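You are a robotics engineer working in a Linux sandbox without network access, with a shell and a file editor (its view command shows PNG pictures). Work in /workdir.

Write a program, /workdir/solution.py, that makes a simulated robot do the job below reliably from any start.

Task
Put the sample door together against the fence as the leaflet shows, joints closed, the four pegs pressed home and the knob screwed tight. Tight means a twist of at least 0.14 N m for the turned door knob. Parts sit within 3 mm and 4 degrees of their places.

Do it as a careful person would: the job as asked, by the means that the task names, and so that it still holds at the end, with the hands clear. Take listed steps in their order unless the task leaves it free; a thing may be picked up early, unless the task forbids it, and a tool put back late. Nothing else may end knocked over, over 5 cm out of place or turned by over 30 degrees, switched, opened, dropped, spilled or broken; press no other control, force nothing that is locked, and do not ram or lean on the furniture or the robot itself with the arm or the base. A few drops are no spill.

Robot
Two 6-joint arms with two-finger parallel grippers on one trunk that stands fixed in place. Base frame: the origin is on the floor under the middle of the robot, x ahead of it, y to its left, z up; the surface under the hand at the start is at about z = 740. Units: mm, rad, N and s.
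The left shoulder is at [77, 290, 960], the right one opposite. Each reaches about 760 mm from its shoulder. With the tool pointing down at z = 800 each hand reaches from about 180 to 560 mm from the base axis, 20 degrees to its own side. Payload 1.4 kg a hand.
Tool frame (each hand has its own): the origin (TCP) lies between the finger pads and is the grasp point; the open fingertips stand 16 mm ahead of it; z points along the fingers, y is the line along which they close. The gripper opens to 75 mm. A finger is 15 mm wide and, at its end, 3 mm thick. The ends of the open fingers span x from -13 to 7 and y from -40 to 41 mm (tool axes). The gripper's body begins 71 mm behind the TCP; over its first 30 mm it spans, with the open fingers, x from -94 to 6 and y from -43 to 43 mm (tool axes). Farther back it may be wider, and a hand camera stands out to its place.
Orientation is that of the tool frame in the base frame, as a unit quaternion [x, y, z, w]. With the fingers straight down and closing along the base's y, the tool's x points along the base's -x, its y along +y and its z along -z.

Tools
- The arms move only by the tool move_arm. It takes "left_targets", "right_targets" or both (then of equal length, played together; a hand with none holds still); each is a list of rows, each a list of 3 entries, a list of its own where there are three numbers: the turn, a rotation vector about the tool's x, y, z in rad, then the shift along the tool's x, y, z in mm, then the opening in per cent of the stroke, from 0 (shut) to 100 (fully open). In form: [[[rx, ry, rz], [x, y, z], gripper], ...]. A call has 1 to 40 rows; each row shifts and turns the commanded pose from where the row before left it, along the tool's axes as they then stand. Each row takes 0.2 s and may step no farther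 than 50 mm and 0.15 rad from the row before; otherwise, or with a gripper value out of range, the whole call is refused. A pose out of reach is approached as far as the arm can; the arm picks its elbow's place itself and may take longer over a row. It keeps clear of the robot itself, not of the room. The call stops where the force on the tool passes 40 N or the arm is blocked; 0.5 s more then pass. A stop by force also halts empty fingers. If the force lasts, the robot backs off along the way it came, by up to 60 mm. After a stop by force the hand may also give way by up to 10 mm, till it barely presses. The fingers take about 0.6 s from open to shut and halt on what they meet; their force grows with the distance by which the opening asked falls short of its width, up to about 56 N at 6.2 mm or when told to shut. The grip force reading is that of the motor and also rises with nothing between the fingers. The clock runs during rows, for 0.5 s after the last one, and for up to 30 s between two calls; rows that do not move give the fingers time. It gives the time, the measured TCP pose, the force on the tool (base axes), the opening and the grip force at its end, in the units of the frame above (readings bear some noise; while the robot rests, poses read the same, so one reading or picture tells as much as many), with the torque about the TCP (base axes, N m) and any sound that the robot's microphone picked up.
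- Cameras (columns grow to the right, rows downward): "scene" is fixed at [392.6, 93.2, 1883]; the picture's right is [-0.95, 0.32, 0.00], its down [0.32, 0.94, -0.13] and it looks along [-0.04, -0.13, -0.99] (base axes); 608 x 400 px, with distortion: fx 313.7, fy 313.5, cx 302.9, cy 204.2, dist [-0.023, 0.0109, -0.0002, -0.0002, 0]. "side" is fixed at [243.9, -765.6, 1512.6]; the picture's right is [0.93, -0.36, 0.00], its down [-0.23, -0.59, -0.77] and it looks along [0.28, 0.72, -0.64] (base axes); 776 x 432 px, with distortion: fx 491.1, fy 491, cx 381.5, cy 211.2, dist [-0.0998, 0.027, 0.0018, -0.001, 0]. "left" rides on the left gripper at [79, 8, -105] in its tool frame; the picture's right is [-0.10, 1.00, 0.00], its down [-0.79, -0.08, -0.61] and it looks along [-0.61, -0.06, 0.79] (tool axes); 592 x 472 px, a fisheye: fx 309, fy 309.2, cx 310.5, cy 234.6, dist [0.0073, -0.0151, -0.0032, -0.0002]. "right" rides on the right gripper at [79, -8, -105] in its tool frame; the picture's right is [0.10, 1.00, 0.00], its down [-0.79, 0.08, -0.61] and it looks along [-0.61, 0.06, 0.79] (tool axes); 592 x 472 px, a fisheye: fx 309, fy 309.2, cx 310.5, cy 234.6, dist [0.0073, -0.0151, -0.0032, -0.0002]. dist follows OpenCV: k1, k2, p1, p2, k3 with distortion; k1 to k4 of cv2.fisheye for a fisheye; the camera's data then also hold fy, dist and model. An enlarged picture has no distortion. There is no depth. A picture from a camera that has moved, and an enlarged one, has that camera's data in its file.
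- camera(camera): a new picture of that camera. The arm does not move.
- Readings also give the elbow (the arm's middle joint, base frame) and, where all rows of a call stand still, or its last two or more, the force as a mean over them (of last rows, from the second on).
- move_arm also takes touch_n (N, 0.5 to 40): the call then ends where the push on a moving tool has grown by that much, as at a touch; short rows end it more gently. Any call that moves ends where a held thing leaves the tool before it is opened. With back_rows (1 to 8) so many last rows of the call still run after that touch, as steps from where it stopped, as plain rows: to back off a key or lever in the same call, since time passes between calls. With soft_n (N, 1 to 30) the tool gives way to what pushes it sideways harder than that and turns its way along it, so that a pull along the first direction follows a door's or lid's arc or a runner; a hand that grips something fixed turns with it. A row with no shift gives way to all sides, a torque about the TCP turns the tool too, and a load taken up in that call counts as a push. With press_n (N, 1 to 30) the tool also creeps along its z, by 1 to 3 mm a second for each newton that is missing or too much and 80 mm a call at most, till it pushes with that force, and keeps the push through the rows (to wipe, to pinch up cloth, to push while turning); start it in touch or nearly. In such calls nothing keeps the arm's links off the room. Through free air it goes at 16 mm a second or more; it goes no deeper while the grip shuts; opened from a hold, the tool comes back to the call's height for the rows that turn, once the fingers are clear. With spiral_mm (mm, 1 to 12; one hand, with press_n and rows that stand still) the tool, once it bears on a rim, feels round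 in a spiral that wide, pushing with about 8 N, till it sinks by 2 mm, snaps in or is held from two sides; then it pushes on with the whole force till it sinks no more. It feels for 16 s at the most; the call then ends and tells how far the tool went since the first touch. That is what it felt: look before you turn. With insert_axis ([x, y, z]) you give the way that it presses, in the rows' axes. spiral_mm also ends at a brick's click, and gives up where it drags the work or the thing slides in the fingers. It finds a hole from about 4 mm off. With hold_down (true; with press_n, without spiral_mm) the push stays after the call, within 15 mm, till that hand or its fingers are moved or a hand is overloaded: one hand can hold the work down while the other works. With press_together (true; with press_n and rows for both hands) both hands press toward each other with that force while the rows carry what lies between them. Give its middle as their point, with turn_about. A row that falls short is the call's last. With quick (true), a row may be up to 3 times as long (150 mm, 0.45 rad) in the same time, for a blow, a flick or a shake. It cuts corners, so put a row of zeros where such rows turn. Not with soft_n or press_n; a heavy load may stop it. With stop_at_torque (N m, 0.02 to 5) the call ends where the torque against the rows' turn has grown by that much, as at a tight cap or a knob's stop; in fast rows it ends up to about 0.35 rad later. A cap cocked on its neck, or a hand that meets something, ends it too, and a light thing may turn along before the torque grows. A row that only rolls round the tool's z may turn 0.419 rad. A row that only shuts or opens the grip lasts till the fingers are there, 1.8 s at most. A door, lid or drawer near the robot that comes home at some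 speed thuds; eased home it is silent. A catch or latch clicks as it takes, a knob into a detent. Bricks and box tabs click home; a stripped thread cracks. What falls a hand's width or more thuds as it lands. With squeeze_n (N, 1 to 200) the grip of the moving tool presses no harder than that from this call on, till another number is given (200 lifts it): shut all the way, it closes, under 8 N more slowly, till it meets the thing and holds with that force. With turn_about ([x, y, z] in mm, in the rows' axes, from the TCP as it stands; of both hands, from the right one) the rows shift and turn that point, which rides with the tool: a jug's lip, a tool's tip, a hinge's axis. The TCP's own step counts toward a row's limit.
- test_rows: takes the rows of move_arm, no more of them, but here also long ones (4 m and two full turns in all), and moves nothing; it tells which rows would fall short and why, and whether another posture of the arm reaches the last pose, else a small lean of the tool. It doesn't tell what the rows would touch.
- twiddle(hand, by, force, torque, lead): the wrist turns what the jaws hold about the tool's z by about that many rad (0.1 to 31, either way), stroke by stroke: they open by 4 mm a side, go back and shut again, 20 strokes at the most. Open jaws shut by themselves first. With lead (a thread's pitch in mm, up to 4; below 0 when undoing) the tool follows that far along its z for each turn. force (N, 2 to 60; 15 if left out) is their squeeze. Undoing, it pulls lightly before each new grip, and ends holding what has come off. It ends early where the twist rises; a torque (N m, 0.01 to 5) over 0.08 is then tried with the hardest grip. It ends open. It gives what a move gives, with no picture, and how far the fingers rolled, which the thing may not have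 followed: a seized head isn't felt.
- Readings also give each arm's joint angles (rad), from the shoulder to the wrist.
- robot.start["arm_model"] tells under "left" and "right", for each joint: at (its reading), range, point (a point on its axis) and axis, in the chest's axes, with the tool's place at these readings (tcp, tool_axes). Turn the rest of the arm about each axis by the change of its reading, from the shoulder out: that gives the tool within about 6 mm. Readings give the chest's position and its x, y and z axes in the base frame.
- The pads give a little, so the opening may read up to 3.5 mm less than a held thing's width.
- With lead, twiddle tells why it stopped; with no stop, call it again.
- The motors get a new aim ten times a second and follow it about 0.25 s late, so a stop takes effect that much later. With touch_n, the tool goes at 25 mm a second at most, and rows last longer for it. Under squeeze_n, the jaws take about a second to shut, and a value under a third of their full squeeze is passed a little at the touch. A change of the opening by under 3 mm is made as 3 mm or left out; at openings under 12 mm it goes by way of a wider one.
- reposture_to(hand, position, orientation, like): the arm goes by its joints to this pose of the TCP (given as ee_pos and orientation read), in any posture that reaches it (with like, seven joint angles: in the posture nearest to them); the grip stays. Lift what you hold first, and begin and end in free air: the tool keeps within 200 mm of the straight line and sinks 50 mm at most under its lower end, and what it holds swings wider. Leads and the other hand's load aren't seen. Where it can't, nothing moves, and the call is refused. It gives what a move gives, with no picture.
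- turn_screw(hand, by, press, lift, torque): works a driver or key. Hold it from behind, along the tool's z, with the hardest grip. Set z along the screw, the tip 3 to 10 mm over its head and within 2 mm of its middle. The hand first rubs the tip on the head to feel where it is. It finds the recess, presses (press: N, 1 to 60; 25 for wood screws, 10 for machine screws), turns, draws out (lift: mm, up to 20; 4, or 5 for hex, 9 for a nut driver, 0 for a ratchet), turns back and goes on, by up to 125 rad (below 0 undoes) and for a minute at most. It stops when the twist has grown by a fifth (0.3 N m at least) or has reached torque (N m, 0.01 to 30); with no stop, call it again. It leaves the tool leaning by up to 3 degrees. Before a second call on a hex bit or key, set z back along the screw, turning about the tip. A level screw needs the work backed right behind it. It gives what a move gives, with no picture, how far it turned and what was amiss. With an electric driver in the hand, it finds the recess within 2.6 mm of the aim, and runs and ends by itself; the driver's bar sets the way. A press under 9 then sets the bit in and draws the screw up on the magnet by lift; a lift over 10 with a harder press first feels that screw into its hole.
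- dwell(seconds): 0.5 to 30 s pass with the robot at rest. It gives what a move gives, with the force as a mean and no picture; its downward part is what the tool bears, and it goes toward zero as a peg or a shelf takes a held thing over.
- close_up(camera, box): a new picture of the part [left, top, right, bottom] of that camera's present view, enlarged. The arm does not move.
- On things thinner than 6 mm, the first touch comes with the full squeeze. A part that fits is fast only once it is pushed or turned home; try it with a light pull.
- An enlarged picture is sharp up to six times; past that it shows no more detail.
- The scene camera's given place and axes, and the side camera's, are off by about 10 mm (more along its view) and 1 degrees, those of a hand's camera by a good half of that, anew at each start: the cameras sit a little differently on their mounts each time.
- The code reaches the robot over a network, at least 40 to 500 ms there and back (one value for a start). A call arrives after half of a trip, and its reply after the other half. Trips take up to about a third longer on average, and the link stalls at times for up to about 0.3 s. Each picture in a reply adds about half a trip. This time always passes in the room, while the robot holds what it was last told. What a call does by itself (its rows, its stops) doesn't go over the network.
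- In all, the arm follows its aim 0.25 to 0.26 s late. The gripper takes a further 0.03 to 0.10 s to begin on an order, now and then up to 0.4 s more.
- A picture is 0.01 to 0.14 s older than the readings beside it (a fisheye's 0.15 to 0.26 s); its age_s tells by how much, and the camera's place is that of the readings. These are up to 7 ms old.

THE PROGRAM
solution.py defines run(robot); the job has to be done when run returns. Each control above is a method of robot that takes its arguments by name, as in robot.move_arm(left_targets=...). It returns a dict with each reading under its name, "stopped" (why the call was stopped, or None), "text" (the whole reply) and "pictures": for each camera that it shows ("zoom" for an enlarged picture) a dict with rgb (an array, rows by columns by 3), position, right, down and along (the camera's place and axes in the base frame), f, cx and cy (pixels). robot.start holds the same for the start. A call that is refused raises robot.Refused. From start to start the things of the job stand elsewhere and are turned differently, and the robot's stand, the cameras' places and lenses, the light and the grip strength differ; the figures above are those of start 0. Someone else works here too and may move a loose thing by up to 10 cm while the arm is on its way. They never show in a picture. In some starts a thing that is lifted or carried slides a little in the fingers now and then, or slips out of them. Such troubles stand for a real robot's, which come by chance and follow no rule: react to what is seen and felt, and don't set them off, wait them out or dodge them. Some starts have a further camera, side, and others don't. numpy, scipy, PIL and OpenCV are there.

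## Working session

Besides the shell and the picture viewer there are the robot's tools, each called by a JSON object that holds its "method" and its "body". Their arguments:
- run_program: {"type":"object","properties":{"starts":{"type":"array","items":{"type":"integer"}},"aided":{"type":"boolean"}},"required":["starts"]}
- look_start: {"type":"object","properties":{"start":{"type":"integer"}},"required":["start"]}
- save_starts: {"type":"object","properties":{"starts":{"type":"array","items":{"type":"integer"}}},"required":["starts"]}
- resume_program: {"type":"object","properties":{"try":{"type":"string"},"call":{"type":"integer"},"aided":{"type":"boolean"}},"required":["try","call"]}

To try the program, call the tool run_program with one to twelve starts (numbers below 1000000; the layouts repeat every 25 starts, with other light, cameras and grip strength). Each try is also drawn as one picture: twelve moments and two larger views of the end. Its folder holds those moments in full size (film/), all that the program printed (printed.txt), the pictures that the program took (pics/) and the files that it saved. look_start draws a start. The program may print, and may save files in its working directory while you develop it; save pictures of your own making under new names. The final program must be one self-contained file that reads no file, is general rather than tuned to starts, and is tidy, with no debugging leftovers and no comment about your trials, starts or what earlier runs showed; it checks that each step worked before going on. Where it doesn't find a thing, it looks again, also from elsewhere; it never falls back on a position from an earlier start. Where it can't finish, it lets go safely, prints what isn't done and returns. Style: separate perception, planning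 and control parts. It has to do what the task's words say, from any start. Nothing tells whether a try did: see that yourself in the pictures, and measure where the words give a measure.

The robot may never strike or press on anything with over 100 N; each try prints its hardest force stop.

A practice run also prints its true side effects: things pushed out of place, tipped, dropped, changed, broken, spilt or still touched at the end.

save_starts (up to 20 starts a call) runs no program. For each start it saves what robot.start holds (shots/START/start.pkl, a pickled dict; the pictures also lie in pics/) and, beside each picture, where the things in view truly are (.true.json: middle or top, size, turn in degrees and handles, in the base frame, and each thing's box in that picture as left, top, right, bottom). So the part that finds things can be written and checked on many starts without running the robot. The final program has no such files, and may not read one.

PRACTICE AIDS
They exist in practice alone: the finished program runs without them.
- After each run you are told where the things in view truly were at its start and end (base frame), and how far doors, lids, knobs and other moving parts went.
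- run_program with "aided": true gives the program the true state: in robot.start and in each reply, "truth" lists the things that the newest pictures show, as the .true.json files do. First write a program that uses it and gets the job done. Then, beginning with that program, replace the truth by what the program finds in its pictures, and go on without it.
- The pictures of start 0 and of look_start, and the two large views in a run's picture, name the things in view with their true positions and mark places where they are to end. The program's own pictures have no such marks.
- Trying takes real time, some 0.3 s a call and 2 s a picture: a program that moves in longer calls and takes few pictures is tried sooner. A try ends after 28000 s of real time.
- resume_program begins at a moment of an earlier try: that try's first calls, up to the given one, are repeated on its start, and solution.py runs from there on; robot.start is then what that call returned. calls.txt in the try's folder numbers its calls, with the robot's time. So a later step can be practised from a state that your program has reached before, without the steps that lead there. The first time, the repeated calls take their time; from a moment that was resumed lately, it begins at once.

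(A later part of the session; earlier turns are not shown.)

```bash
cd /workdir; cat src/00_head.py src/10_geometry.py src/20_models.py
```

```text
"""Puts the sample door together against the fence of its kit board."""
import functools
import itertools
import math

import cv2
import numpy as np
from scipy.linalg import block_diag
from scipy.spatial import ConvexHull, cKDTree
from scipy.spatial.transform import Rotation
from scipy.special import ndtr

# ----------------------------------------------------------------------------
# Geometry (mm, rad; a pose is a 4 x 4 matrix)
# ----------------------------------------------------------------------------

def rotation(vector):
    return Rotation.from_rotvec(np.array(vector, float)).as_matrix()


def rotation_vector(matrix):
    return Rotation.from_matrix(matrix).as_rotvec()


def pose(place=(0, 0, 0), turn=None):
    out = np.eye(4)
    out[:3, 3] = place
    if turn is not None:
        out[:3, :3] = turn
    return out


def flat(x, y, yaw=0.0, z=0.0):
    """A level pose."""
    return pose((x, y, z), rotation((0, 0, yaw)))


def inverse(p):
    return pose(-p[:3, :3].T @ p[:3, 3], p[:3, :3].T)


def carry(p, points):
    return np.asarray(points, float) @ p[:3, :3].T + p[:3, 3]


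def nudge(p, step):
    """Shift a pose and turn it about its own origin, both along the outer axes."""
    return pose(p[:3, 3] + step[:3], rotation(step[3:]) @ p[:3, :3])


def shifted(p, x=0.0, y=0.0, z=0.0):
    return pose(p[:3, 3] + (x, y, z), p[:3, :3])


def gap(a, b):
    """The step that nudges pose a to pose b."""
    return np.r_[b[:3, 3] - a[:3, 3], rotation_vector(b[:3, :3] @ a[:3, :3].T)]


def blend(a, b, share):
    return nudge(a, share * gap(a, b))


def twice(turn):
    """Applies a turn to both halves of a step."""
    return np.kron(np.eye(2), turn)


def yaw_of(p):
    return math.atan2(p[1, 0] - p[0, 1], p[0, 0] + p[1, 1])


def heading(tool):
    """The yaw of a hand that points about down: 0 with the fingers closing along y."""
    return math.atan2(-tool[0, 1], tool[1, 1])


def lean_of(p):
    return math.acos(np.clip(p[2, 2], -1, 1))


def wrap(angle):
    return (angle + math.pi) % (2 * math.pi) - math.pi


def unit(v):
    v = np.asarray(v, float)
    return v / np.maximum(np.linalg.norm(v, axis=-1, keepdims=True), 1e-12)


def spread(shift, turn_deg, lift=None, lean_deg=None):
    """Standard deviations of a pose: sideways, upward, leaning and about the vertical."""
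    lift = shift if lift is None else lift
    lean = math.radians(turn_deg if lean_deg is None else lean_deg)
    return np.array([shift, shift, lift, lean, lean, math.radians(turn_deg)])


# ----------------------------------------------------------------------------
# Perception: what the things look like
#
# Places are given in the kit's frame: the origin lies in the middle of the kit
# board's top, x points at the fence, y to the left and z up.
# ----------------------------------------------------------------------------

PINE, CEDAR, WALNUT, FELT, BLACK, STEEL, UNKNOWN, TABLE, DESK_MAT = range(9)

KIT_HALF = np.array([147.5, 430.0])
KIT_HEIGHT = 17.0
TABLE_HEIGHT = 740.0
FENCE_X = 131.0
HOLDER_Y = -375.0
HOLDER_XS = (5.0, 43.0, 81.0, 119.0)
THICKNESS = 18.0
HOLE_INSET = 6.0
HOLE_Y = 110.0
PEG_LENGTH = 35.0
PEG_FOOT = 2.0
STUD_TOP = 29.0
KNOB_HEIGHT = 28.0
FLAT_PARTS = ("grooved stile", "tongued stile", "rail", "board")
ROUND_PARTS = ("peg", "knob")


class Solid:
    """A convex piece of one material."""

    def __init__(self, corners, material):
        self.corners = np.array(corners, float)
        self.material = material
        hull = ConvexHull(self.corners)
        _, first, face = np.unique(hull.equations.round(4) + 0.0, axis=0,
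                                   return_index=True, return_inverse=True)
        face = face.ravel()
        self.planes = hull.equations[first]
        self.edges = sorted({tuple(sorted(set(hull.simplices[a]) & set(hull.simplices[b])))
                             for a, neighbours in enumerate(hull.neighbors)
                             for b in neighbours if face[a] != face[b]})


class Shape:
    """Convex pieces and round marks (x, y, z, radius), with points along all their edges."""

    def __init__(self, solids, marks=(), step=2.5):
        self.solids = solids
        points, tangents = [], []
        for solid in solids:
            for a, b in solid.edges:
                run = solid.corners[b] - solid.corners[a]
                length = np.linalg.norm(run)
                count = max(1, int(length / step)) if length > 1 else 0
                points += [solid.corners[a] + run * (k + 0.5) / count for k in range(count)]
                tangents += [run / length] * count
        plain = len(points)
        for x, y, z, radius in marks:
            for angle in np.arange(12) * math.pi / 6:
                points.append((x + radius * math.cos(angle), y + radius * math.sin(angle), z))
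                tangents.append((-math.sin(angle), math.cos(angle), 0))
        self.points = np.array(points)
        self.tangents = np.array(tangents)
        self.marked = np.arange(len(points)) >= plain
        self.corners = np.vstack([solid.corners for solid in solids])
        self.low = self.corners.min(axis=0)
        self.high = self.corners.max(axis=0)
        self.middle = (self.low + self.high) / 2


def box(xs, ys, zs):
    return list(itertools.product(xs, ys, zs))


def both(value):
    return (-value, value)


def mirrored(corners, x=1, y=1):
    return np.array(corners, float) * (x, y, 1)


def turned(profile, sides=20):
    """Corners of a round piece, from its (radius, height) profile."""
    angles = np.arange(sides) * 2 * math.pi / sides
    grow = 2 / (1 + math.cos(math.pi / sides))
    return [(grow * r * math.cos(a), grow * r * math.sin(a), z) for r, z in profile for a in angles]


def kit_shape():
    x, y = KIT_HALF
    solids = [Solid(box(both(x), both(y), (-16, -0.05)), PINE),
              Solid(box(both(x - 0.4), both(y - 0.4), (-1, 0)), FELT),
              Solid(box((FENCE_X, 145), both(146), (0, 14)), PINE),
              Solid(box((-10, 134), (HOLDER_Y - 15, HOLDER_Y + 15), (0, 14)), PINE)]
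    solids += [Solid(box((102, FENCE_X), (131 * side, 146 * side), (0, 14)), PINE) for side in both(1)]
    screws = [(a, b * side, 14, 3) for side in both(1) for a, b in ((138.5, 90), (108, 138.5), (126, 138.5))]
    return Shape(solids, screws, step=4)


def stile_shape(tongued):
    """Long along y. The mortises open toward +x in the tongued stile, toward -x in the grooved one."""
    slot = (5.4, 12.6)
    pieces = [box(both(19), both(130), (0, slot[0])), box(both(19), both(130), (slot[1], THICKNESS)),
              box(both(19), (122.4, 130), slot), box(both(19), (-130, -122.4), slot),
              box((-19, -9), both(122.4), slot), box((-9, 19 if tongued else 12), both(97.6), slot)]
    facing = 1 if tongued else -1
    solids = [Solid(mirrored(piece, x=facing), PINE) for piece in pieces]
    if tongued:
        solids.append(Solid(box((19, 22.5), both(91), (6, 12)) + box((24,), both(91), (7.5, 10.5)), PINE))
        solids.append(Solid(turned([(2, THICKNESS), (2, STUD_TOP - 0.6), (1.4, STUD_TOP)], 12), STEEL))
    return Shape(solids, [(facing * HOLE_INSET, y, THICKNESS, 4.25) for y in both(HOLE_Y)])


def rail_shape():
    """Long along x, with the groove toward +y."""
    tenon = box((72, 96), (-11, 13), (6, 12)) + box((99,), (-9, 11), (7.5, 10.5))
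    pieces = [box(both(72), both(19), (0, 5.2)), box(both(72), both(19), (12.8, THICKNESS)),
              box(both(72), (-19, 13), (5.2, 12.8)), tenon, mirrored(tenon, x=-1)]
    return Shape([Solid(piece, PINE) for piece in pieces], [(x, 1, 12, 4.7) for x in both(85)])


def board_shape():
    """Long along y, with the tongue toward +x."""
    def face(inner, shoulder, outer):
        return (box(both(18), both(90.5), (inner, shoulder)) + box(both(16.8), both(91.7), (inner, shoulder))
                + box(both(16.5), both(91.7), (outer,)))
    tongue = box((-12, 21.5), both(96.6), (6, 12)) + box((23,), both(95.1), (7.5, 10.5))
    return Shape([Solid(piece, CEDAR) for piece in (face(12.6, 16.5, THICKNESS), face(5.4, 1.5, 0), tongue)])


@functools.lru_cache(maxsize=None)
def finger_shape(opening):
    """Both fingers, in the tool's frame."""
    tip = box((-6.1, 6.5), (-0.6, 1.9), (16,))
    kink = box((-29.5, 7.1), (0.2, 6.3), (-11.4,))
    root = box((-67.5, 7.2), (3.2, 23), (-52,))
    return Shape([Solid(mirrored(np.add(piece, (0, opening / 2, 0)), y=side), BLACK)
                  for piece in (tip + kink, kink + root) for side in both(1)], step=1.5)


SHAPES = {
    "kit": kit_shape(),
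    "grooved stile": stile_shape(False),
    "tongued stile": stile_shape(True),
    "rail": rail_shape(),
    "board": board_shape(),
    "peg": Shape([Solid(turned([(3.4, 0), (4, 0.6), (4, PEG_LENGTH - 0.6), (3.4, PEG_LENGTH)], 16), WALNUT)]),
    "knob": Shape([Solid(turned([(11, 0), (11, 12.5)]), WALNUT),
                   Solid(turned([(11, 12.5), (15.5, 16), (15.5, 25), (12, KNOB_HEIGHT)]), WALNUT)]),
    "palm": Shape([Solid(box((-110, 14), both(70), (-110, -54)), BLACK)], step=500),
}


class Body:
    """A shape at a pose, and how far that pose may be off (in its own axes)."""

    def __init__(self, kind, place, doubt=None, shape=None):
        self.kind = kind
        self.shape = shape or SHAPES[kind]
        self.pose = place
        self.doubt = doubt

    @property
    def middle(self):
        return carry(self.pose, self.shape.middle)

    @property
    def bottom(self):
        return carry(self.pose, self.shape.corners)[:, 2].min()

    @property
    def covariance(self):
        axes = twice(self.pose[:3, :3])
        return axes * self.doubt ** 2 @ axes.T


def cast(bodies, origin, directions):
    """What rays meet first: distance, index of the body, material and the surface's normal."""
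    count = len(directions)
    reach = np.full(count, 1e5)
    owner = np.full(count, -1)
    material = np.full(count, UNKNOWN)
    normal = np.tile((0.0, 0.0, 1.0), (count, 1))
    for index, body in enumerate(bodies):
        start = carry(inverse(body.pose), origin)
        local = directions @ body.pose[:3, :3]
        local[local == 0] = 1e-9
        low, high = (body.shape.low - start) / local, (body.shape.high - start) / local
        near = np.flatnonzero(np.minimum(low, high).max(axis=1) < np.maximum(low, high).min(axis=1))
        for solid in body.shape.solids if len(near) else ():
            slope = local[near] @ solid.planes[:, :3].T
            slope[slope == 0] = 1e-9
            distance = -(solid.planes[:, :3] @ start + solid.planes[:, 3]) / slope
            entries = np.where(slope < 0, distance, -np.inf)
            entry = entries.max(axis=1)
            hit = (entry > 0) & (entry < np.where(slope > 0, distance, np.inf).min(axis=1)) & (entry < reach[near])
            rays = near[hit]
            reach[rays], owner[rays], material[rays] = entry[hit], index, solid.material
            normal[rays] = solid.planes[entries[hit].argmax(axis=1), :3] @ body.pose[:3, :3].T
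    return reach, owner, material, normal


def depth_in(body, points):
    """How deep points lie in a body; below 0, at least how far outside."""
    local = carry(inverse(body.pose), points)
    return np.max([-(local @ solid.planes[:, :3].T + solid.planes[:, 3]).max(axis=-1)
                   for solid in body.shape.solids], axis=0)
```

```bash
cd /workdir; cat src/30_vision.py
```

```text
# ----------------------------------------------------------------------------
# Perception: fitting the shapes to a picture
# ----------------------------------------------------------------------------

# Brightness, red over blue and red over green (logarithms, against the felt),
# each with its spread, for lit and for shaded faces.
TONES = {
    PINE: (((0.55, 0.3, 0.16), (0.22, 0.06, 0.03)), ((-0.1, 0.42, 0.2), (0.35, 0.1, 0.05))),
    CEDAR: (((0.1, 0.75, 0.47), (0.25, 0.13, 0.08)), ((-0.6, 0.8, 0.5), (0.35, 0.16, 0.09))),
    WALNUT: (((-0.15, 0.4, 0.3), (0.2, 0.09, 0.045)), ((-0.85, 0.53, 0.34), (0.35, 0.13, 0.07))),
    FELT: (((0, 0, 0), (0.25, 0.06, 0.04)), ((-0.4, 0.04, 0.02), (0.3, 0.08, 0.045))),
    BLACK: (((-0.65, 0.11, 0.11), (0.25, 0.08, 0.05)), ((-1.1, 0.2, 0.16), (0.3, 0.16, 0.09))),
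    STEEL: (((0.2, 0.05, 0.08), (1.0, 1.0, 1.0)),),
    UNKNOWN: (((0.2, 0.2, 0.15), (0.7, 0.3, 0.18)),),
    TABLE: (((0.45, 0.44, 0.245), (0.25, 0.07, 0.035)),),
    DESK_MAT: (((-0.25, 0.0, -0.12), (0.25, 0.07, 0.045)),),
}
LIT_TONES = np.array([TONES[material][0][0] for material in sorted(TONES)])
TO_TONE = np.array([[1 / 3, 1 / 3, 1 / 3], [1, 0, -1], [1, -1, 0]], np.float32)
WHITE = math.log(255 + 6)
FISHEYE_RADIUS = 312
EDGE_NOISE = 1.5


def sample(image, pixels):
    """Interpolated values of an image at an array of (column, row) places."""
    places = pixels.reshape(-1, 2).astype(np.float32)
    padded = np.vstack([places, np.zeros((-len(places) % 1024 + 1024, 2), np.float32)]).reshape(-1, 1024, 2)
    values = cv2.remap(image, padded, None, cv2.INTER_LINEAR, borderMode=cv2.BORDER_REPLICATE)
    return values.reshape(-1, *image.shape[2:])[:len(places)].reshape(*pixels.shape[:-1], *image.shape[2:])


def stated_pose(picture):
    axes = np.stack([picture["right"], picture["down"], picture["along"]], axis=1)
    return pose(picture["position"], Rotation.from_matrix(axes).as_matrix())


class View:
    """A picture with its lens, the camera's pose and that pose's covariance.

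    Riders are bodies that move with the camera, such as the fingers and what they hold.
    """

    def __init__(self, picture, place, covariance, riders=()):
        self.rgb = np.asarray(picture["rgb"])[..., :3].astype(np.float32)
        self.size = np.array(self.rgb.shape[1::-1])
        self.focus = np.array([picture["f"], picture.get("fy", picture["f"])])
        self.centre = np.array([picture["cx"], picture["cy"]])
        self.distortion = picture.get("dist")
        self.fisheye = picture.get("model") == "fisheye"
        self.pose = place
        self.covariance = covariance
        self.riders = list(riders)
        self.smooth = cv2.GaussianBlur(self.rgb, (0, 0), 0.6)
        self.tone = np.log(self.smooth + 6) @ TO_TONE.T
        self.felt = None
        self.belief = {}

    def move(self, place):
        change = place @ inverse(self.pose)
        for rider in self.riders:
            rider.pose = change @ rider.pose
        self.pose = place
        return change

    def pixels(self, points):
        local = carry(inverse(self.pose), points)
        across, ahead, k = local[..., :2], local[..., 2:], self.distortion
        if self.fisheye:
            radius = np.maximum(np.linalg.norm(across, axis=-1, keepdims=True), 1e-9)
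            angle = np.arctan2(radius, ahead)
            bent = angle * np.polyval([*k[::-1], 1], np.minimum(angle, 1.3) ** 2)
            return across * bent / radius * self.focus + self.centre
        plane = np.clip(across / np.maximum(ahead, 1e-3), -1.5, 1.5)
        if k is not None:
            x, y = plane[..., 0], plane[..., 1]
            square = x * x + y * y
            scale = 1 + square * (k[0] + square * (k[1] + square * k[4]))
            plane = np.stack([x * scale + 2 * k[2] * x * y + k[3] * (square + 2 * x * x),
                              y * scale + k[2] * (square + 2 * y * y) + 2 * k[3] * x * y], axis=-1)
        return plane * self.focus + self.centre

    def shows(self, pixels, margin=4):
        inside = np.all((pixels > margin) & (pixels < self.size - 1 - margin), axis=-1)
        if self.fisheye:
            inside &= np.linalg.norm(pixels - self.centre, axis=-1) < FISHEYE_RADIUS - margin
        return inside

    def rays(self, pixels):
        """Directions through about these pixels."""
        plane = (pixels - self.centre) / self.focus
        radius = np.linalg.norm(plane, axis=-1, keepdims=True)
        ahead = radius / np.tan(np.maximum(radius, 1e-6)) if self.fisheye else np.ones_like(radius)
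        return unit(np.concatenate([plane, ahead], axis=-1)) @ self.pose[:3, :3].T

    def slopes(self, points):
        """How the pixels of points change as these move along x, y and z."""
        here = self.pixels(points)
        return np.stack([(self.pixels(points + 0.01 * axis) - here) / 0.01 for axis in np.eye(3)], axis=-1)

    def grid(self, bodies, low, high, count):
        """What a grid of rays in a box of pixels meets: points, index of the body, material."""
        low, high = np.maximum(low, 0), np.minimum(high, self.size)
        stride = max(1.0, math.sqrt(np.prod(np.maximum(high - low, 1)) / count))
        columns, rows = np.meshgrid(np.arange(low[0], high[0], stride), np.arange(low[1], high[1], stride))
        pixels = np.stack([columns.ravel(), rows.ravel()], axis=-1)
        rays = self.rays(pixels[self.shows(pixels)])
        reach, owner, material, _ = cast(bodies, self.pose[:3, 3], rays)
        return self.pose[:3, 3] + rays * reach[:, None], owner, material

    def exposed(self, kinds):
        """A material's tones, and what becomes of the lit one where the picture is too bright for it."""
        mean, width = np.array(kinds[0])
        bright = np.linalg.solve(TO_TONE, self.felt + mean + (0.12, 0, 0))
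        if bright.max() <= WHITE:
            return kinds
        glaring = TO_TONE @ np.minimum(bright, WHITE) - self.felt
        return (*kinds, (glaring, width + 0.25 * np.abs(glaring - mean)))

    def balance(self, bodies, fallback=None):
        """Take the felt's colour from where it should show, and judge each pixel's material by it."""
        points, _, material = self.grid(bodies, np.zeros(2), self.size, 3000)
        self.felt = fallback
        if (material == FELT).sum() > 150 or (fallback is None and (material == FELT).any()):
            tones = sample(self.tone, self.pixels(points[material == FELT]))
            cool = tones[tones[:, 2] <= np.median(tones[:, 2]) + 0.04]
            self.felt = np.median(cool, axis=0)
        if self.felt is None:
            self.felt = np.median(self.tone.reshape(-1, 3), axis=0)
        tone = cv2.GaussianBlur(self.tone, (0, 0), 0.8) - np.float32(self.felt)
        likelihood = dict.fromkeys(TONES, 0)
        for material, kinds in TONES.items():
            for mean, width in self.exposed(kinds):
                misfit = np.square((tone - np.float32(mean)) / np.float32(width)) @ np.full(3, -0.5, np.float32)
                likelihood[material] += np.exp(misfit) / np.float32(np.prod(width))
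        total = sum(likelihood.values()) + 1e-6
        self.belief = {material: value / total for material, value in likelihood.items()}


def motion(points, pivot):
    """How points move as a pose about the pivot is nudged: one 3 x 6 matrix each."""
    turning = np.stack([np.cross(axis, points - pivot) for axis in np.eye(3)], axis=-1)
    return np.concatenate([np.broadcast_to(np.eye(3), turning.shape), turning], axis=-1)


def best_step(view, points, maps, layer, pivot, covariance, sign):
    """The likeliest nudge that lays points on high values of their maps (cross-entropy search)."""
    random = np.random.default_rng(0)
    prior = np.linalg.inv(covariance)
    step, cloud = np.zeros(6), covariance
    for size in (900, 400, 300, 200, 200, 150, 150):
        change = nudge(pose(pivot), step) @ pose(-pivot)
        moved = carry(change if sign > 0 else inverse(change), points)
        slopes = sign * view.slopes(moved) @ motion(moved, pivot + step[:3])
        trials = random.multivariate_normal(np.zeros(6), cloud, size)
        offsets = (trials @ slopes.reshape(-1, 6).T).reshape(size, -1, 2)
        blur = float(np.clip(0.25 * offsets.std(axis=0).mean(), 0.6, 8))
        pixels = view.pixels(moved) + offsets
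        score = np.zeros(size)
        for index in np.unique(layer):
            chosen = pixels[:, layer == index]
            values = sample(cv2.GaussianBlur(maps[index], (0, 0), blur), chosen)
            score += np.where(view.shows(chosen, 0), values, 0.5).sum(axis=1)
        steps = step + trials
        score = score / len(points) - 0.002 * np.einsum("ni,ij,nj->n", steps, prior, steps)
        elite = steps[np.argsort(-score)[:max(15, size // 20)]]
        step, cloud = elite.mean(axis=0), 1.3 * np.cov(elite.T) + 0.1 * cloud
    return step


def thinned(groups, count):
    """Indices of about count points from each of several boolean selections."""
    random = np.random.default_rng(0)
    return np.concatenate([random.permutation(np.flatnonzero(group))[:count] for group in groups])


def place_camera(view, bodies):
    """Move the camera roughly to where the colours of the picture match the bodies."""
    points, owner, material = view.grid(bodies, np.zeros(2), view.size, 9000)
    fixed = np.isin(owner, [index for index, body in enumerate(bodies) if body not in view.riders])
    wood = fixed & (material < FELT)
    chosen = thinned([wood, fixed & (material == FELT)], 600)
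    if wood.sum() > 20:
        hidden = view.belief[BLACK] * 0.5
        maps = {kind: view.belief[kind] + hidden for kind in range(BLACK)}
        step = best_step(view, points[chosen], maps, material[chosen], view.pose[:3, 3], view.covariance, -1)
        view.move(nudge(view.pose, step))


def surroundings(view, bodies, body, border, count=2500):
    """Points on a body and round its outline as the view has them, and which are which."""
    outline = view.pixels(carry(body.pose, body.shape.points))
    points, owner, material = view.grid(bodies, outline.min(axis=0) - border, outline.max(axis=0) + border, count)
    own = body.shape.solids[0].material
    index = bodies.index(body)
    if not len(points):
        return points, np.zeros(0, bool), np.zeros(0, bool)
    rim, nearest = cKDTree(outline).query(view.pixels(points))
    hiding = [i for i, other in enumerate(bodies) if other.kind in ("fingers", "palm")]
    around = (owner != index) & (material != own) & (rim < border) & ~np.isin(owner, hiding)
    eye = view.pose[:3, 3]
    depth = np.linalg.norm(carry(body.pose, body.shape.points[nearest]) - eye, axis=1)
    points = np.where(around[:, None], eye + unit(points - eye) * depth[:, None], points)
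    return points, (owner == index) & (material == own), around


def pixel_doubt(view, points, pivot, covariance):
    slopes = view.slopes(points) @ motion(points, pivot)
    return float(np.sqrt(np.median(np.einsum("nik,kl,nil->n", slopes, covariance, slopes))))


def place_body(view, bodies, body):
    """Move a doubtful body roughly to where the picture shows its colour."""
    covariance = body.covariance
    corners = carry(body.pose, body.shape.points)
    corners = corners[view.shows(view.pixels(corners))]
    doubt = pixel_doubt(view, corners, body.pose[:3, 3], covariance) if len(corners) > 10 else 0
    if doubt < 2:
        return
    points, inside, around = surroundings(view, bodies, body, float(np.clip(1.5 * doubt, 6, 25)))
    if inside.sum() > 20:
        chosen = thinned([inside, around], 350)
        belief = view.belief[body.shape.solids[0].material]
        step = best_step(view, points[chosen], [1 - belief, belief], inside[chosen].astype(int),
                         body.pose[:3, 3], covariance, 1)
        body.pose = nudge(body.pose, step)


def standing_out(view, bodies, body):
    """By how much more a body's colour shows on it than round it, from 0 to 1; None if it is out of sight."""
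    points, inside, around = surroundings(view, bodies, body, 7, 1500)
    if inside.sum() < 12:
        return None
    belief = sample(view.belief[body.shape.solids[0].material], view.pixels(points))
    return float(max(0.0, belief[inside].mean() - belief[around].sum() / max(around.sum(), 1)))


def expected_tone(bodies, eye, rays):
    """The tone, distance and material that rays should meet."""
    reach, owner, material, normal = cast(bodies, eye, rays)
    light = 0.5 + 0.5 * np.clip(normal[:, 2], 0, 1)
    for index in np.unique(owner[material <= CEDAR]):
        chosen = np.flatnonzero(owner == index)
        spots = eye + rays[chosen] * reach[chosen, None] + 0.4 * normal[chosen]
        covered = depth_in(bodies[index], spots[None] + np.array([[[0, 0, 4]], [[0, 0, 8.5]]])).max(axis=0) > 0
        light[chosen[covered]] = 0.25
    tone = LIT_TONES[material]
    tone[:, 0] += np.log(light)
    return tone, reach, material


class Edges:
    """The points of the bodies' edges that a view should show, with the step in tone across each."""

    def __init__(self, view, bodies, wanted):
        eye = view.pose[:3, 3]
        found = []
        for index, body in enumerate(bodies):
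            if body in wanted:
                points = carry(body.pose, body.shape.points)
                ahead = (points - eye) @ view.pose[:3, 2] > 20
                chosen = np.flatnonzero(view.shows(view.pixels(points), 6) & ahead)
                found.append((np.full(len(chosen), index), body.shape.points[chosen], points[chosen],
                              body.shape.tangents[chosen] @ body.pose[:3, :3].T, body.shape.marked[chosen]))
        owner, local, points, tangents, marked = (np.concatenate(column) for column in zip(*found))
        sight = points - eye
        distance = np.linalg.norm(sight, axis=1)
        across = np.cross(unit(sight), tangents)
        near = cast(bodies, eye, unit(sight))[0] > distance - 1.5
        keep = near & (np.linalg.norm(across, axis=1) > 0.25)
        owner, local, sight, across, distance, marked = (
            column[keep] for column in (owner, local, sight, unit(across), distance, marked))
        (tone_a, reach_a, kind_a), (tone_b, reach_b, kind_b) = (
            expected_tone(bodies, eye, unit(sight + side * across)) for side in (0.25, -0.25))
        self.contrast = tone_a - tone_b
        strength = np.linalg.norm(self.contrast, axis=1)
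        self.unsigned = marked | ((np.maximum(kind_a, kind_b) >= STEEL) & (kind_a != BLACK) & (kind_b != BLACK))
        self.strength = np.where(self.unsigned, 0.4, strength)
        slack = np.array([4.0 if body.kind in ROUND_PARTS else 1.5 for body in bodies])[owner]
        keep = (np.abs(np.minimum(reach_a, reach_b) - distance) < slack) & (marked | (strength > 0.12))
        keep &= (kind_a != BLACK) | (kind_b != BLACK)
        self.owner, self.local, self.across = owner[keep], local[keep], across[keep]
        self.contrast, self.unsigned, self.strength = self.contrast[keep], self.unsigned[keep], self.strength[keep]

    def points(self, bodies):
        points = np.empty_like(self.local)
        for index in np.unique(self.owner):
            points[self.owner == index] = carry(bodies[index].pose, self.local[self.owner == index])
        return points

    def match(self, view, points, radius):
        """For each point: pixels per mm across its edge, how far off the picture's edge lies, and if one is there."""
        slopes = view.slopes(points)
        sight = points - view.pose[:3, 3]
        along = unit(np.einsum("nij,nj->ni", slopes, np.cross(self.across, sight)))
        normal = along[:, ::-1] * (-1, 1)
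        normal *= np.sign(np.einsum("ni,nij,nj->n", normal, slopes, self.across))[:, None]
        steps = np.arange(-radius - 1, radius + 1.01, 0.5)
        lines = view.pixels(points)[:, None] + steps[:, None] * normal[:, None]
        tone, colour = (np.gradient(sum(sample(image, lines + side * along[:, None]) for side in (-1, 0, 1)), axis=1)
                        * 2 / 3 for image in (view.tone, view.smooth))
        steep = np.linalg.norm(colour, axis=2)
        fitting = np.where(self.unsigned[:, None], 0.7 * np.linalg.norm(tone, axis=2),
                           np.einsum("nki,ni->nk", tone, unit(self.contrast)))
        peak = (steep[:, 1:-1] >= steep[:, :-2]) & (steep[:, 1:-1] > steep[:, 2:])
        merit = np.minimum(fitting[:, 1:-1], 0.25 * self.strength[:, None]) * np.exp(-(steps[1:-1] / radius) ** 2)
        best = np.where(peak, merit, 0).argmax(axis=1) + 1
        rows = np.arange(len(best))
        before, top, after = steep[rows, best - 1], steep[rows, best], steep[rows, best + 1]
        offset = steps[best] + 0.25 * (before - after) / np.minimum(before - 2 * top + after, -1e-6)
        there = peak[rows, best - 1] & (fitting[rows, best] > 0.015 + 0.04 * self.strength)
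        return np.einsum("ni,nij->nj", normal, slopes), np.clip(offset, -radius - 1, radius + 1), there


class Fit:
    """Moves the camera and the doubtful bodies till their edges lie on the picture's.

    Afterwards it holds the camera's covariance, each moved body's doubt, and
    for each body how many edge points it has in view and the share that was met.
    """

    def __init__(self, view, bodies, wanted, priors, radii=(7, 4, 2.5, 2)):
        free = [body for body in wanted if body.doubt is not None]
        priors = dict(priors)
        information = block_diag(*(np.linalg.inv(item.covariance) for item in [view] + free))
        for turn, radius in enumerate(radii):
            if turn % 2 == 0:
                edges = Edges(view, bodies, wanted)
            points = edges.points(bodies)
            gain, offset, there = edges.match(view, points, radius)
            rows = np.zeros((len(points), len(information)))
            fixed = np.isin(edges.owner, [i for i, body in enumerate(bodies) if body not in view.riders])
            rows[fixed, :6] = -np.einsum("ni,nij->nj", gain[fixed], motion(points[fixed], view.pose[:3, 3]))
            for slot, body in enumerate(free, 1):
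                own = edges.owner == bodies.index(body)
                rows[own, 6 * slot:6 * slot + 6] = np.einsum("ni,nij->nj", gain[own], motion(points[own], body.pose[:3, 3]))
            drift = np.concatenate([gap(priors.get(item, item.pose), item.pose) for item in [view] + free])
            step = np.zeros(len(information))
            for width in np.geomspace(radius / 2, radius / 4, 6):
                weight = there * np.minimum(edges.strength / 0.6, 1) / (1 + ((offset - rows @ step) / width) ** 2) ** 2
                normal = rows.T @ (rows * weight[:, None]) / EDGE_NOISE ** 2 + information
                step = np.linalg.solve(normal, rows.T @ (weight * offset) / EDGE_NOISE ** 2 - information @ drift)
            for slot, item in enumerate([view] + free):
                priors.setdefault(item, item.pose)
                if slot:
                    item.pose = nudge(item.pose, step[6 * slot:6 * slot + 6])
            change = view.move(nudge(view.pose, step[:6]))
            priors.update({rider: change @ priors[rider] for rider in view.riders if rider in priors})
        covariance = np.linalg.inv(normal)
        met = there & (np.abs(offset - rows @ step) < 0.8)
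        self.covariance = covariance[:6, :6]
        axes = block_diag(np.eye(6), *(twice(body.pose[:3, :3]) for body in free))
        self.doubts = dict(zip(free, np.sqrt(np.diag(axes.T @ covariance @ axes)).reshape(-1, 6)[1:]))
        self.counts = {body: int((edges.owner == bodies.index(body)).sum()) for body in wanted}
        self.shares = {body: met[edges.owner == bodies.index(body)].sum() / max(self.counts[body], 1) for body in wanted}
        self.count = int(fixed.sum())
        self.share = met[fixed].sum() / max(self.count, 1)


def hand_bodies(tool, opening):
    return [Body("fingers", tool, shape=finger_shape(round(opening * 4) / 4)), Body("palm", tool)]


def fit_mount(picture, mount, covariance, opening, felt):
    """Where a hand's camera truly sits in the tool's frame, judged by the outline of the fingers."""
    view = View(picture, mount, covariance)
    bodies = hand_bodies(np.eye(4), opening)
    view.balance([], felt)
    points, inside, around = surroundings(view, bodies, bodies[0], 22, 9000)
    chosen = thinned([inside, around], 600)
    maps = [1 - view.belief[BLACK], view.belief[BLACK]]
    view.move(nudge(mount, best_step(view, points[chosen], maps, inside[chosen].astype(int),
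                                     mount[:3, 3], covariance, -1)))
    return view, Fit(view, bodies, bodies[:1], {view: mount})
```

```bash
cd /workdir; cat src/35_search.py src/38_bench.py
```

```text
# ----------------------------------------------------------------------------
# Perception: finding things
# ----------------------------------------------------------------------------

LOOSE_PARTS = {"grooved stile": 1, "tongued stile": 1, "rail": 2, "board": 4, "knob": 1, "peg": 4}
SEARCH_HALF = KIT_HALF + (130, 150)
FOUND = 0.4
FIXED_CAMERA = np.diag(spread(0.01, 0.001) ** 2)


def level_doubt(shift, turn_deg):
    """The doubt of a thing that is known to stand squarely on something level."""
    return spread(shift, turn_deg, 0.05, 0.03)


def ground(bodies, points):
    """The height of whatever lies highest at these places."""
    sky = np.array([0, 0, 5e4])
    rays = unit(points.reshape(-1, 3) * (1, 1, 0) - sky)
    reach = cast(bodies, sky, rays)[0]
    return np.maximum(sky[2] + reach * rays[:, 2], -KIT_HEIGHT).reshape(points.shape[:-1])


def resting(kind, x, y, yaw, bodies):
    """How a thing with its middle over (x, y) would lie on the kit, the table and these bodies."""
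    shape = SHAPES[kind]
    if kind not in FLAT_PARTS:
        height = float(ground(bodies, np.array([x, y, 0.0])))
        return Body(kind, flat(x, y, yaw, height), level_doubt(3, 0.01))
    sole = shape.corners[shape.corners[:, 2] < 0.1]
    xs, ys = (np.linspace(low, high, int((high - low) / 6) + 2) for low, high in zip(sole.min(0)[:2], sole.max(0)[:2]))
    sole = np.array(box(xs, ys, (0,))) - (0, 0, THICKNESS / 2)
    rolls, pitches = np.radians(np.arange(-39, 40, 3)), np.radians(np.arange(-12, 12.1, 1.5))
    leans = [(a, b, 0) for a in rolls for b in pitches] if len(xs) > len(ys) else [(b, a, 0) for a in rolls for b in pitches]
    turns = rotation((0, 0, yaw)) @ rotation(leans)
    points = np.einsum("kij,nj->kni", turns, sole) + (x, y, 0)
    heights = (ground(bodies, points) - points[..., 2]).max(axis=1)
    best = np.argmin(heights + np.linalg.norm(leans, axis=1))
    place = pose((x, y, heights[best]), turns[best]) @ pose((0, 0, -THICKNESS / 2))
    near_edge = abs(np.max(np.abs((x, y)) - KIT_HALF)) < 6
    sure = lean_of(place) < 0.01 and not near_edge
    return Body(kind, place, level_doubt(3, 2) if sure else spread(4, 3, 4, 9))


def plan_view(views, bodies, material, height, cell):
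    """A map from above of where the views show a material that none of the bodies accounts for."""
    xs, ys = (np.arange(-half, half, cell) for half in SEARCH_HALF)
    points = np.stack(np.meshgrid(xs, ys, [height], indexing="ij"), axis=-1).reshape(-1, 3)
    total, count = np.zeros(len(points)), np.full(len(points), 1e-6)
    for view in views:
        pixels = view.pixels(points)
        shown = np.flatnonzero(view.shows(pixels))
        belief = sample(view.belief[material], pixels[shown])
        likely = belief > 0.1
        eye = view.pose[:3, 3]
        met = cast(bodies + view.riders, eye, unit(points[shown[likely]] - eye))[2]
        belief[likely] *= ~np.isin(met, (material, BLACK))
        total[shown] += belief
        count[shown] += 1
    return (total / count).reshape(len(xs), len(ys)).astype(np.float32)


def stencil(shape, place, cell, border):
    """Weights that take the mean over a shape's outline from above, less the mean of a border round it."""
    half = int((np.linalg.norm(shape.high - shape.low) / 2 + border) / cell) + 2
    inside = np.zeros((2 * half + 1,) * 2, np.uint8)
    for solid in shape.solids:
        corners = (carry(place, solid.corners)[:, 1::-1] / cell + half) * 16
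        cv2.fillConvexPoly(inside, cv2.convexHull(corners.round().astype(np.int32)), 1, shift=4)
    away = cv2.distanceTransform(1 - inside, cv2.DIST_L2, 3) * cell
    rim = (away > 0.3 * border) & (away <= border)
    return (inside / inside.sum() - rim / rim.sum()).astype(np.float32)


def peaks(chart, cell, shape, lying, yaws, border, count):
    """The best places (score, x, y, yaw) for a shape on a map."""
    scores = np.array([cv2.filter2D(chart, -1, stencil(shape, flat(0, 0, yaw) @ lying, cell, border),
                                    borderType=cv2.BORDER_CONSTANT) for yaw in yaws])
    best = scores.max(axis=0)
    found = []
    for _ in range(count):
        i, j = np.unravel_index(best.argmax(), best.shape)
        found.append((best[i, j], i * cell - SEARCH_HALF[0], j * cell - SEARCH_HALF[1], yaws[scores[:, i, j].argmax()]))
        cv2.circle(best, (int(j), int(i)), int(25 / cell), -1.0, -1)
    return found


def find_kit(picture, guess):
    """A view of the kit from a fixed camera, found from a guess of the kit's pose in the base frame."""
    kit = Body("kit", np.eye(4))
    view = View(picture, inverse(guess) @ stated_pose(picture), np.diag(spread(20, 1.0) ** 2))
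    view.balance([kit])
    chart = sum(plan_view([view], [], material, 0, 5) for material in (FELT, PINE, CEDAR))
    score, x, y, yaw = peaks(chart, 5, kit.shape, np.eye(4), np.radians(np.arange(-20, 21, 2)), 25, 1)[0]
    view.move(inverse(flat(x, y, yaw)) @ view.pose)
    view.balance([kit])
    view.covariance = about_origin(view.pose, np.diag(spread(6, 1.0, 12, 1.0) ** 2))
    Fit(view, [kit], [kit], {}, (5, 4, 3, 2))
    return view if score > 0.3 else None


def about_origin(place, covariance):
    """The covariance of a pose that rides on a frame with the given covariance."""
    lever = np.vstack([motion(place[None, :3, 3], np.zeros(3))[0], np.eye(6)[3:]])
    return lever @ covariance @ lever.T + FIXED_CAMERA


def examine(view, bodies, body):
    """Fit one body to a view whose camera is known. Tells how well it fits, from 0 to 1."""
    covariance, view.covariance = view.covariance, FIXED_CAMERA
    everything = bodies + view.riders + [body] * (body not in bodies)
    prior = body.pose
    place_body(view, everything, body)
    fit = Fit(view, everything, [body], {body: prior}, (4, 3, 2))
    view.covariance = covariance
    return fit.shares[body] * math.sqrt(standing_out(view, everything, body) or 0.0)


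def clearest(views, point):
    return min(views, key=lambda view: np.max(np.abs(view.pixels(point) / view.size - 0.5)))


def reversed_body(body):
    """A flat part turned end for end in its place."""
    return Body(body.kind, body.pose @ flat(0, 0, math.pi), body.doubt)


def guesses(views, bodies, kind, count):
    """Poses in which a missing thing may lie, by the outline of its colour."""
    shape = SHAPES[kind]
    material = shape.solids[0].material
    yaws = np.radians(np.arange(0, 180, 5))
    if kind in FLAT_PARTS:
        chart = plan_view(views, bodies, material, THICKNESS - 4, 2.5)
        for score, x, y, yaw in peaks(chart, 2.5, shape, np.eye(4), yaws, 12, count):
            if score > 0.25:
                options = [resting(kind, x, y, yaw, bodies[:1])]
                if any(overlap(options[0], other) for other in bodies[1:]):
                    options.append(resting(kind, x, y, yaw, bodies))
                yield options + [reversed_body(option) for option in options]
        return
    chart = plan_view(views, bodies, material, shape.high[0], 1.5)
    lying = pose((0, 0, shape.high[0]), rotation((0, math.pi / 2, 0))) @ pose(-shape.middle)
    for score, x, y, yaw in peaks(chart, 1.5, shape, lying, yaws[::3], 8, count):
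        if score > 0.2:
            eye = clearest(views, np.array([x, y, 0])).pose[:3, 3]
            foot = eye + (np.array([x, y, shape.high[0]]) - eye) * (eye[2] - shape.middle[2]) / (eye[2] - shape.high[0])
            upright = resting(kind, foot[0], foot[1], 0, bodies)
            height = float(ground(bodies, np.array([x, y, 0.0])))
            yield [upright] + [Body(kind, flat(x, y, yaw + turn, height) @ lying, spread(2.5, 8))
                               for turn in (0, math.pi)]


def overlap(body, other):
    """Whether two bodies claim the same room."""
    if np.linalg.norm(body.middle - other.middle) < 6:
        return True
    core = body.middle + 0.6 * (carry(body.pose, body.shape.points) - body.middle)
    return depth_in(other, core).max() > 2


def search(views, bodies, kind, missing):
    """Find up to so many things of a kind that the bodies don't account for."""
    rated = []
    for options in guesses(views, bodies, kind, missing + 2):
        view = clearest(views, options[0].middle)
        rated.append(max(((examine(view, bodies, body), body) for body in options), key=lambda pair: pair[0]))
    found = []
    for score, body in sorted(rated, key=lambda pair: -pair[0]):
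        if score > FOUND and not any(overlap(body, other) for other in found):
            found.append(body)
    return found[:missing]

# ----------------------------------------------------------------------------
# Perception: keeping track of the bench
# ----------------------------------------------------------------------------

LIKELY_KIT = flat(485, -30, 0, TABLE_HEIGHT + KIT_HEIGHT)
LEAST_DOUBT = level_doubt(0.3, 0.12)
STILL_THERE = 0.28


class Trouble(Exception):
    """A step didn't work out."""


def is_level(body):
    return body.doubt[3] < 0.01


def is_upright(place):
    return lean_of(place) < 0.4


def trued(place):
    """A round thing's pose. If it lies, it is rolled about its own axis till its x points down."""
    if is_upright(place) or place[2, 2] < -0.9:
        return place
    across = unit(np.cross((0, 0, 1), place[:3, 2]))
    return pose(place[:3, 3], np.stack([np.cross(across, place[:3, 2]), across, place[:3, 2]], axis=1))


class Bench:
    """Where the kit and its parts are, as the cameras have shown them."""

    def __init__(self, robot):
        self.robot = robot
        self.kit = Body("kit", np.eye(4))
        self.parts = []
        self.fastened = []
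        self.frame = LIKELY_KIT
        self.felt = {}
        self.stale = True

    @property
    def bodies(self):
        return [self.kit] + self.parts

    def others(self, *parts):
        return [body for body in self.bodies if body not in parts]

    def of_kind(self, kind):
        return [part for part in self.parts if part.kind == kind]

    def missing(self, kind):
        return LOOSE_PARTS[kind] - len(self.of_kind(kind))

    def overview(self):
        """Enlarged views of the kit and the table round it from the scene camera."""
        picture = self.robot.camera(camera="scene")["pictures"]["scene"]
        whole = find_kit(picture, self.frame)
        if whole is None:
            raise Trouble("the kit board doesn't show in the scene camera")
        self.frame = stated_pose(picture) @ inverse(whole.pose)
        views = []
        for y in (-310, 0, 310):
            corners = whole.pixels(np.array(box((-230, 190), (y - 190, y + 190), (0,)), float))
            limits = np.r_[np.maximum(corners.min(axis=0), 0), np.minimum(corners.max(axis=0), whole.size - 1)]
            picture = self.robot.close_up(camera="scene", box=[int(limit) for limit in limits])["pictures"]["zoom"]
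            place = inverse(self.frame) @ stated_pose(picture)
            view = View(picture, place, about_origin(place, np.diag(spread(2, 0.2, 4, 0.3) ** 2)))
            view.balance([self.kit], whole.felt)
            Fit(view, self.bodies, [self.kit], {}, (5, 4, 3, 2))
            views.append(view)
        return views

    def survey(self):
        """With both hands empty and out of the way, check the known parts and find the missing ones."""
        views = self.overview()
        known, self.parts, unsure = self.parts, [], []
        holder = [Body("peg", flat(x, HOLDER_Y, 0, PEG_FOOT), level_doubt(0.5, 0.01)) for x in HOLDER_XS]
        for part in known or [Body("grooved stile", flat(FENCE_X - 19, 0), level_doubt(2, 1))] + holder:
            view, rest = clearest(views, part.middle), [self.kit] + [other for other in known if other is not part]
            seen = Body(part.kind, part.pose, np.maximum(part.doubt, level_doubt(1.5, 1)))
            if examine(view, rest, seen) > STILL_THERE:
                if np.linalg.norm(seen.middle - part.middle) > 2:
                    part.pose, part.doubt = seen.pose, seen.doubt
                self.parts.append(part)
            elif part in self.fastened:
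                self.parts.append(part)
            elif (standing_out(view, rest + [part], part) or 0) > 0.4:
                unsure.append(part)
        self.find_missing(views)
        for part in unsure:
            if self.missing(part.kind) and not any(overlap(part, other) for other in self.parts):
                self.parts.append(part)
        self.stale = False

    def find_missing(self, views):
        for kind in LOOSE_PARTS:
            if self.missing(kind):
                self.parts += search(views, self.bodies, kind, self.missing(kind))

    def hand_view(self, arm):
        """A picture from a hand, set where the arm's calibration has it."""
        picture = arm.picture()
        if arm.mount is None:
            rough = View(picture, arm.tool @ arm.stated_mount, None)
            rough.balance(self.bodies + hand_bodies(arm.tool, arm.opening))
            arm.mount = fit_mount(picture, arm.stated_mount, np.diag(spread(6, 0.4) ** 2), arm.opening, rough.felt)[0].pose
        camera, covariance = arm.calibration.expect(arm.joints, arm.play, arm.mount)
        view = View(picture, camera, covariance, hand_bodies(arm.tool, arm.opening))
        if arm.held:
            arm.held.pose = arm.tool @ arm.hold
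            view.riders.append(arm.held)
        view.balance(self.bodies + view.riders, self.felt.get(arm.side))
        return view

    def align(self, view, unsure):
        """Fit a hand's camera, and the parts, to its picture."""
        bodies = self.bodies + view.riders
        wanted = [body for body in bodies if body.kind not in ("fingers", "palm")]
        priors = {item: item.pose for item in [view] + wanted}
        ahead = carry(view.pose, [[0, 0, 150]])
        if pixel_doubt(view, ahead, view.pose[:3, 3], view.covariance) > 5:
            place_camera(view, bodies)
            view.balance(bodies, view.felt)
            priors.update({rider: rider.pose for rider in view.riders})
        for body in unsure:
            place_body(view, bodies, body)
        return Fit(view, bodies, wanted, priors)

    def look(self, arm, *unsure):
        """Look through a hand's camera. This corrects the arm's calibration, the parts in view and the one held."""
        view = self.hand_view(arm)
        unsure = [*unsure, arm.held] if arm.held else unsure
        before = {body: body.pose for body in self.parts + view.riders}
        expected, covariance = view.pose, view.covariance
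        for widening in (1, 3, 8):
            view.covariance = covariance * widening ** 2
            fit = self.align(view, unsure)
            if fit.share > 0.4:
                break
            view.pose = expected
            for body, place in before.items():
                body.pose = place
        else:
            raise Trouble(f"the kit doesn't show as expected in the {arm.side} camera")
        arm.calibration.learn(view.pose, fit.covariance)
        self.felt[arm.side] = view.felt
        if arm.held:
            if arm.held.kind in ROUND_PARTS:
                eye, distance = view.pose[:3, 3], np.linalg.norm((arm.hold - arm.mount)[:3, 3])
                arm.held.pose = pose(eye + distance * unit(arm.held.pose[:3, 3] - eye), arm.held.pose[:3, :3])
            arm.hold = inverse(view.pose @ inverse(arm.mount)) @ arm.held.pose
        for part in self.parts:
            if fit.counts[part] > 100 and fit.shares[part] < 0.4:
                self.follow(view, part, fit.shares[part])
            elif fit.shares[part] > 0.3 and is_level(part):
                part.doubt = np.maximum(fit.doubts[part], LEAST_DOUBT)
        return view, fit

    def follow(self, view, part, share):
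        """Look near by for a part that fits badly where it was."""
        seen = Body(part.kind, part.pose, np.maximum(part.doubt, level_doubt(6, 3)))
        score = examine(view, self.others(part), seen)
        if score > max(FOUND, share + 0.1):
            part.pose, part.doubt = seen.pose, np.maximum(part.doubt, level_doubt(1, 0.5))
        elif share < 0.2:
            self.stale = True

    def inspect(self, arm, part):
        """Look at a part before touching it: is it there, and which way round?"""
        part.doubt = np.maximum(part.doubt, level_doubt(2, 1.5))
        view, _ = self.look(arm, part)
        options = [Body(part.kind, part.pose, np.maximum(part.doubt, level_doubt(2, 1.5)))]
        if part.kind in FLAT_PARTS:
            options.append(reversed_body(options[0]))
        scores = [examine(view, self.others(part), option) for option in options]
        if max(scores) < STILL_THERE:
            raise Trouble(f"the {part.kind} isn't where it was")
        if scores[-1] > scores[0]:
            part.pose = options[-1].pose
        if part.kind in ROUND_PARTS:
            part.pose = trued(part.pose)
```

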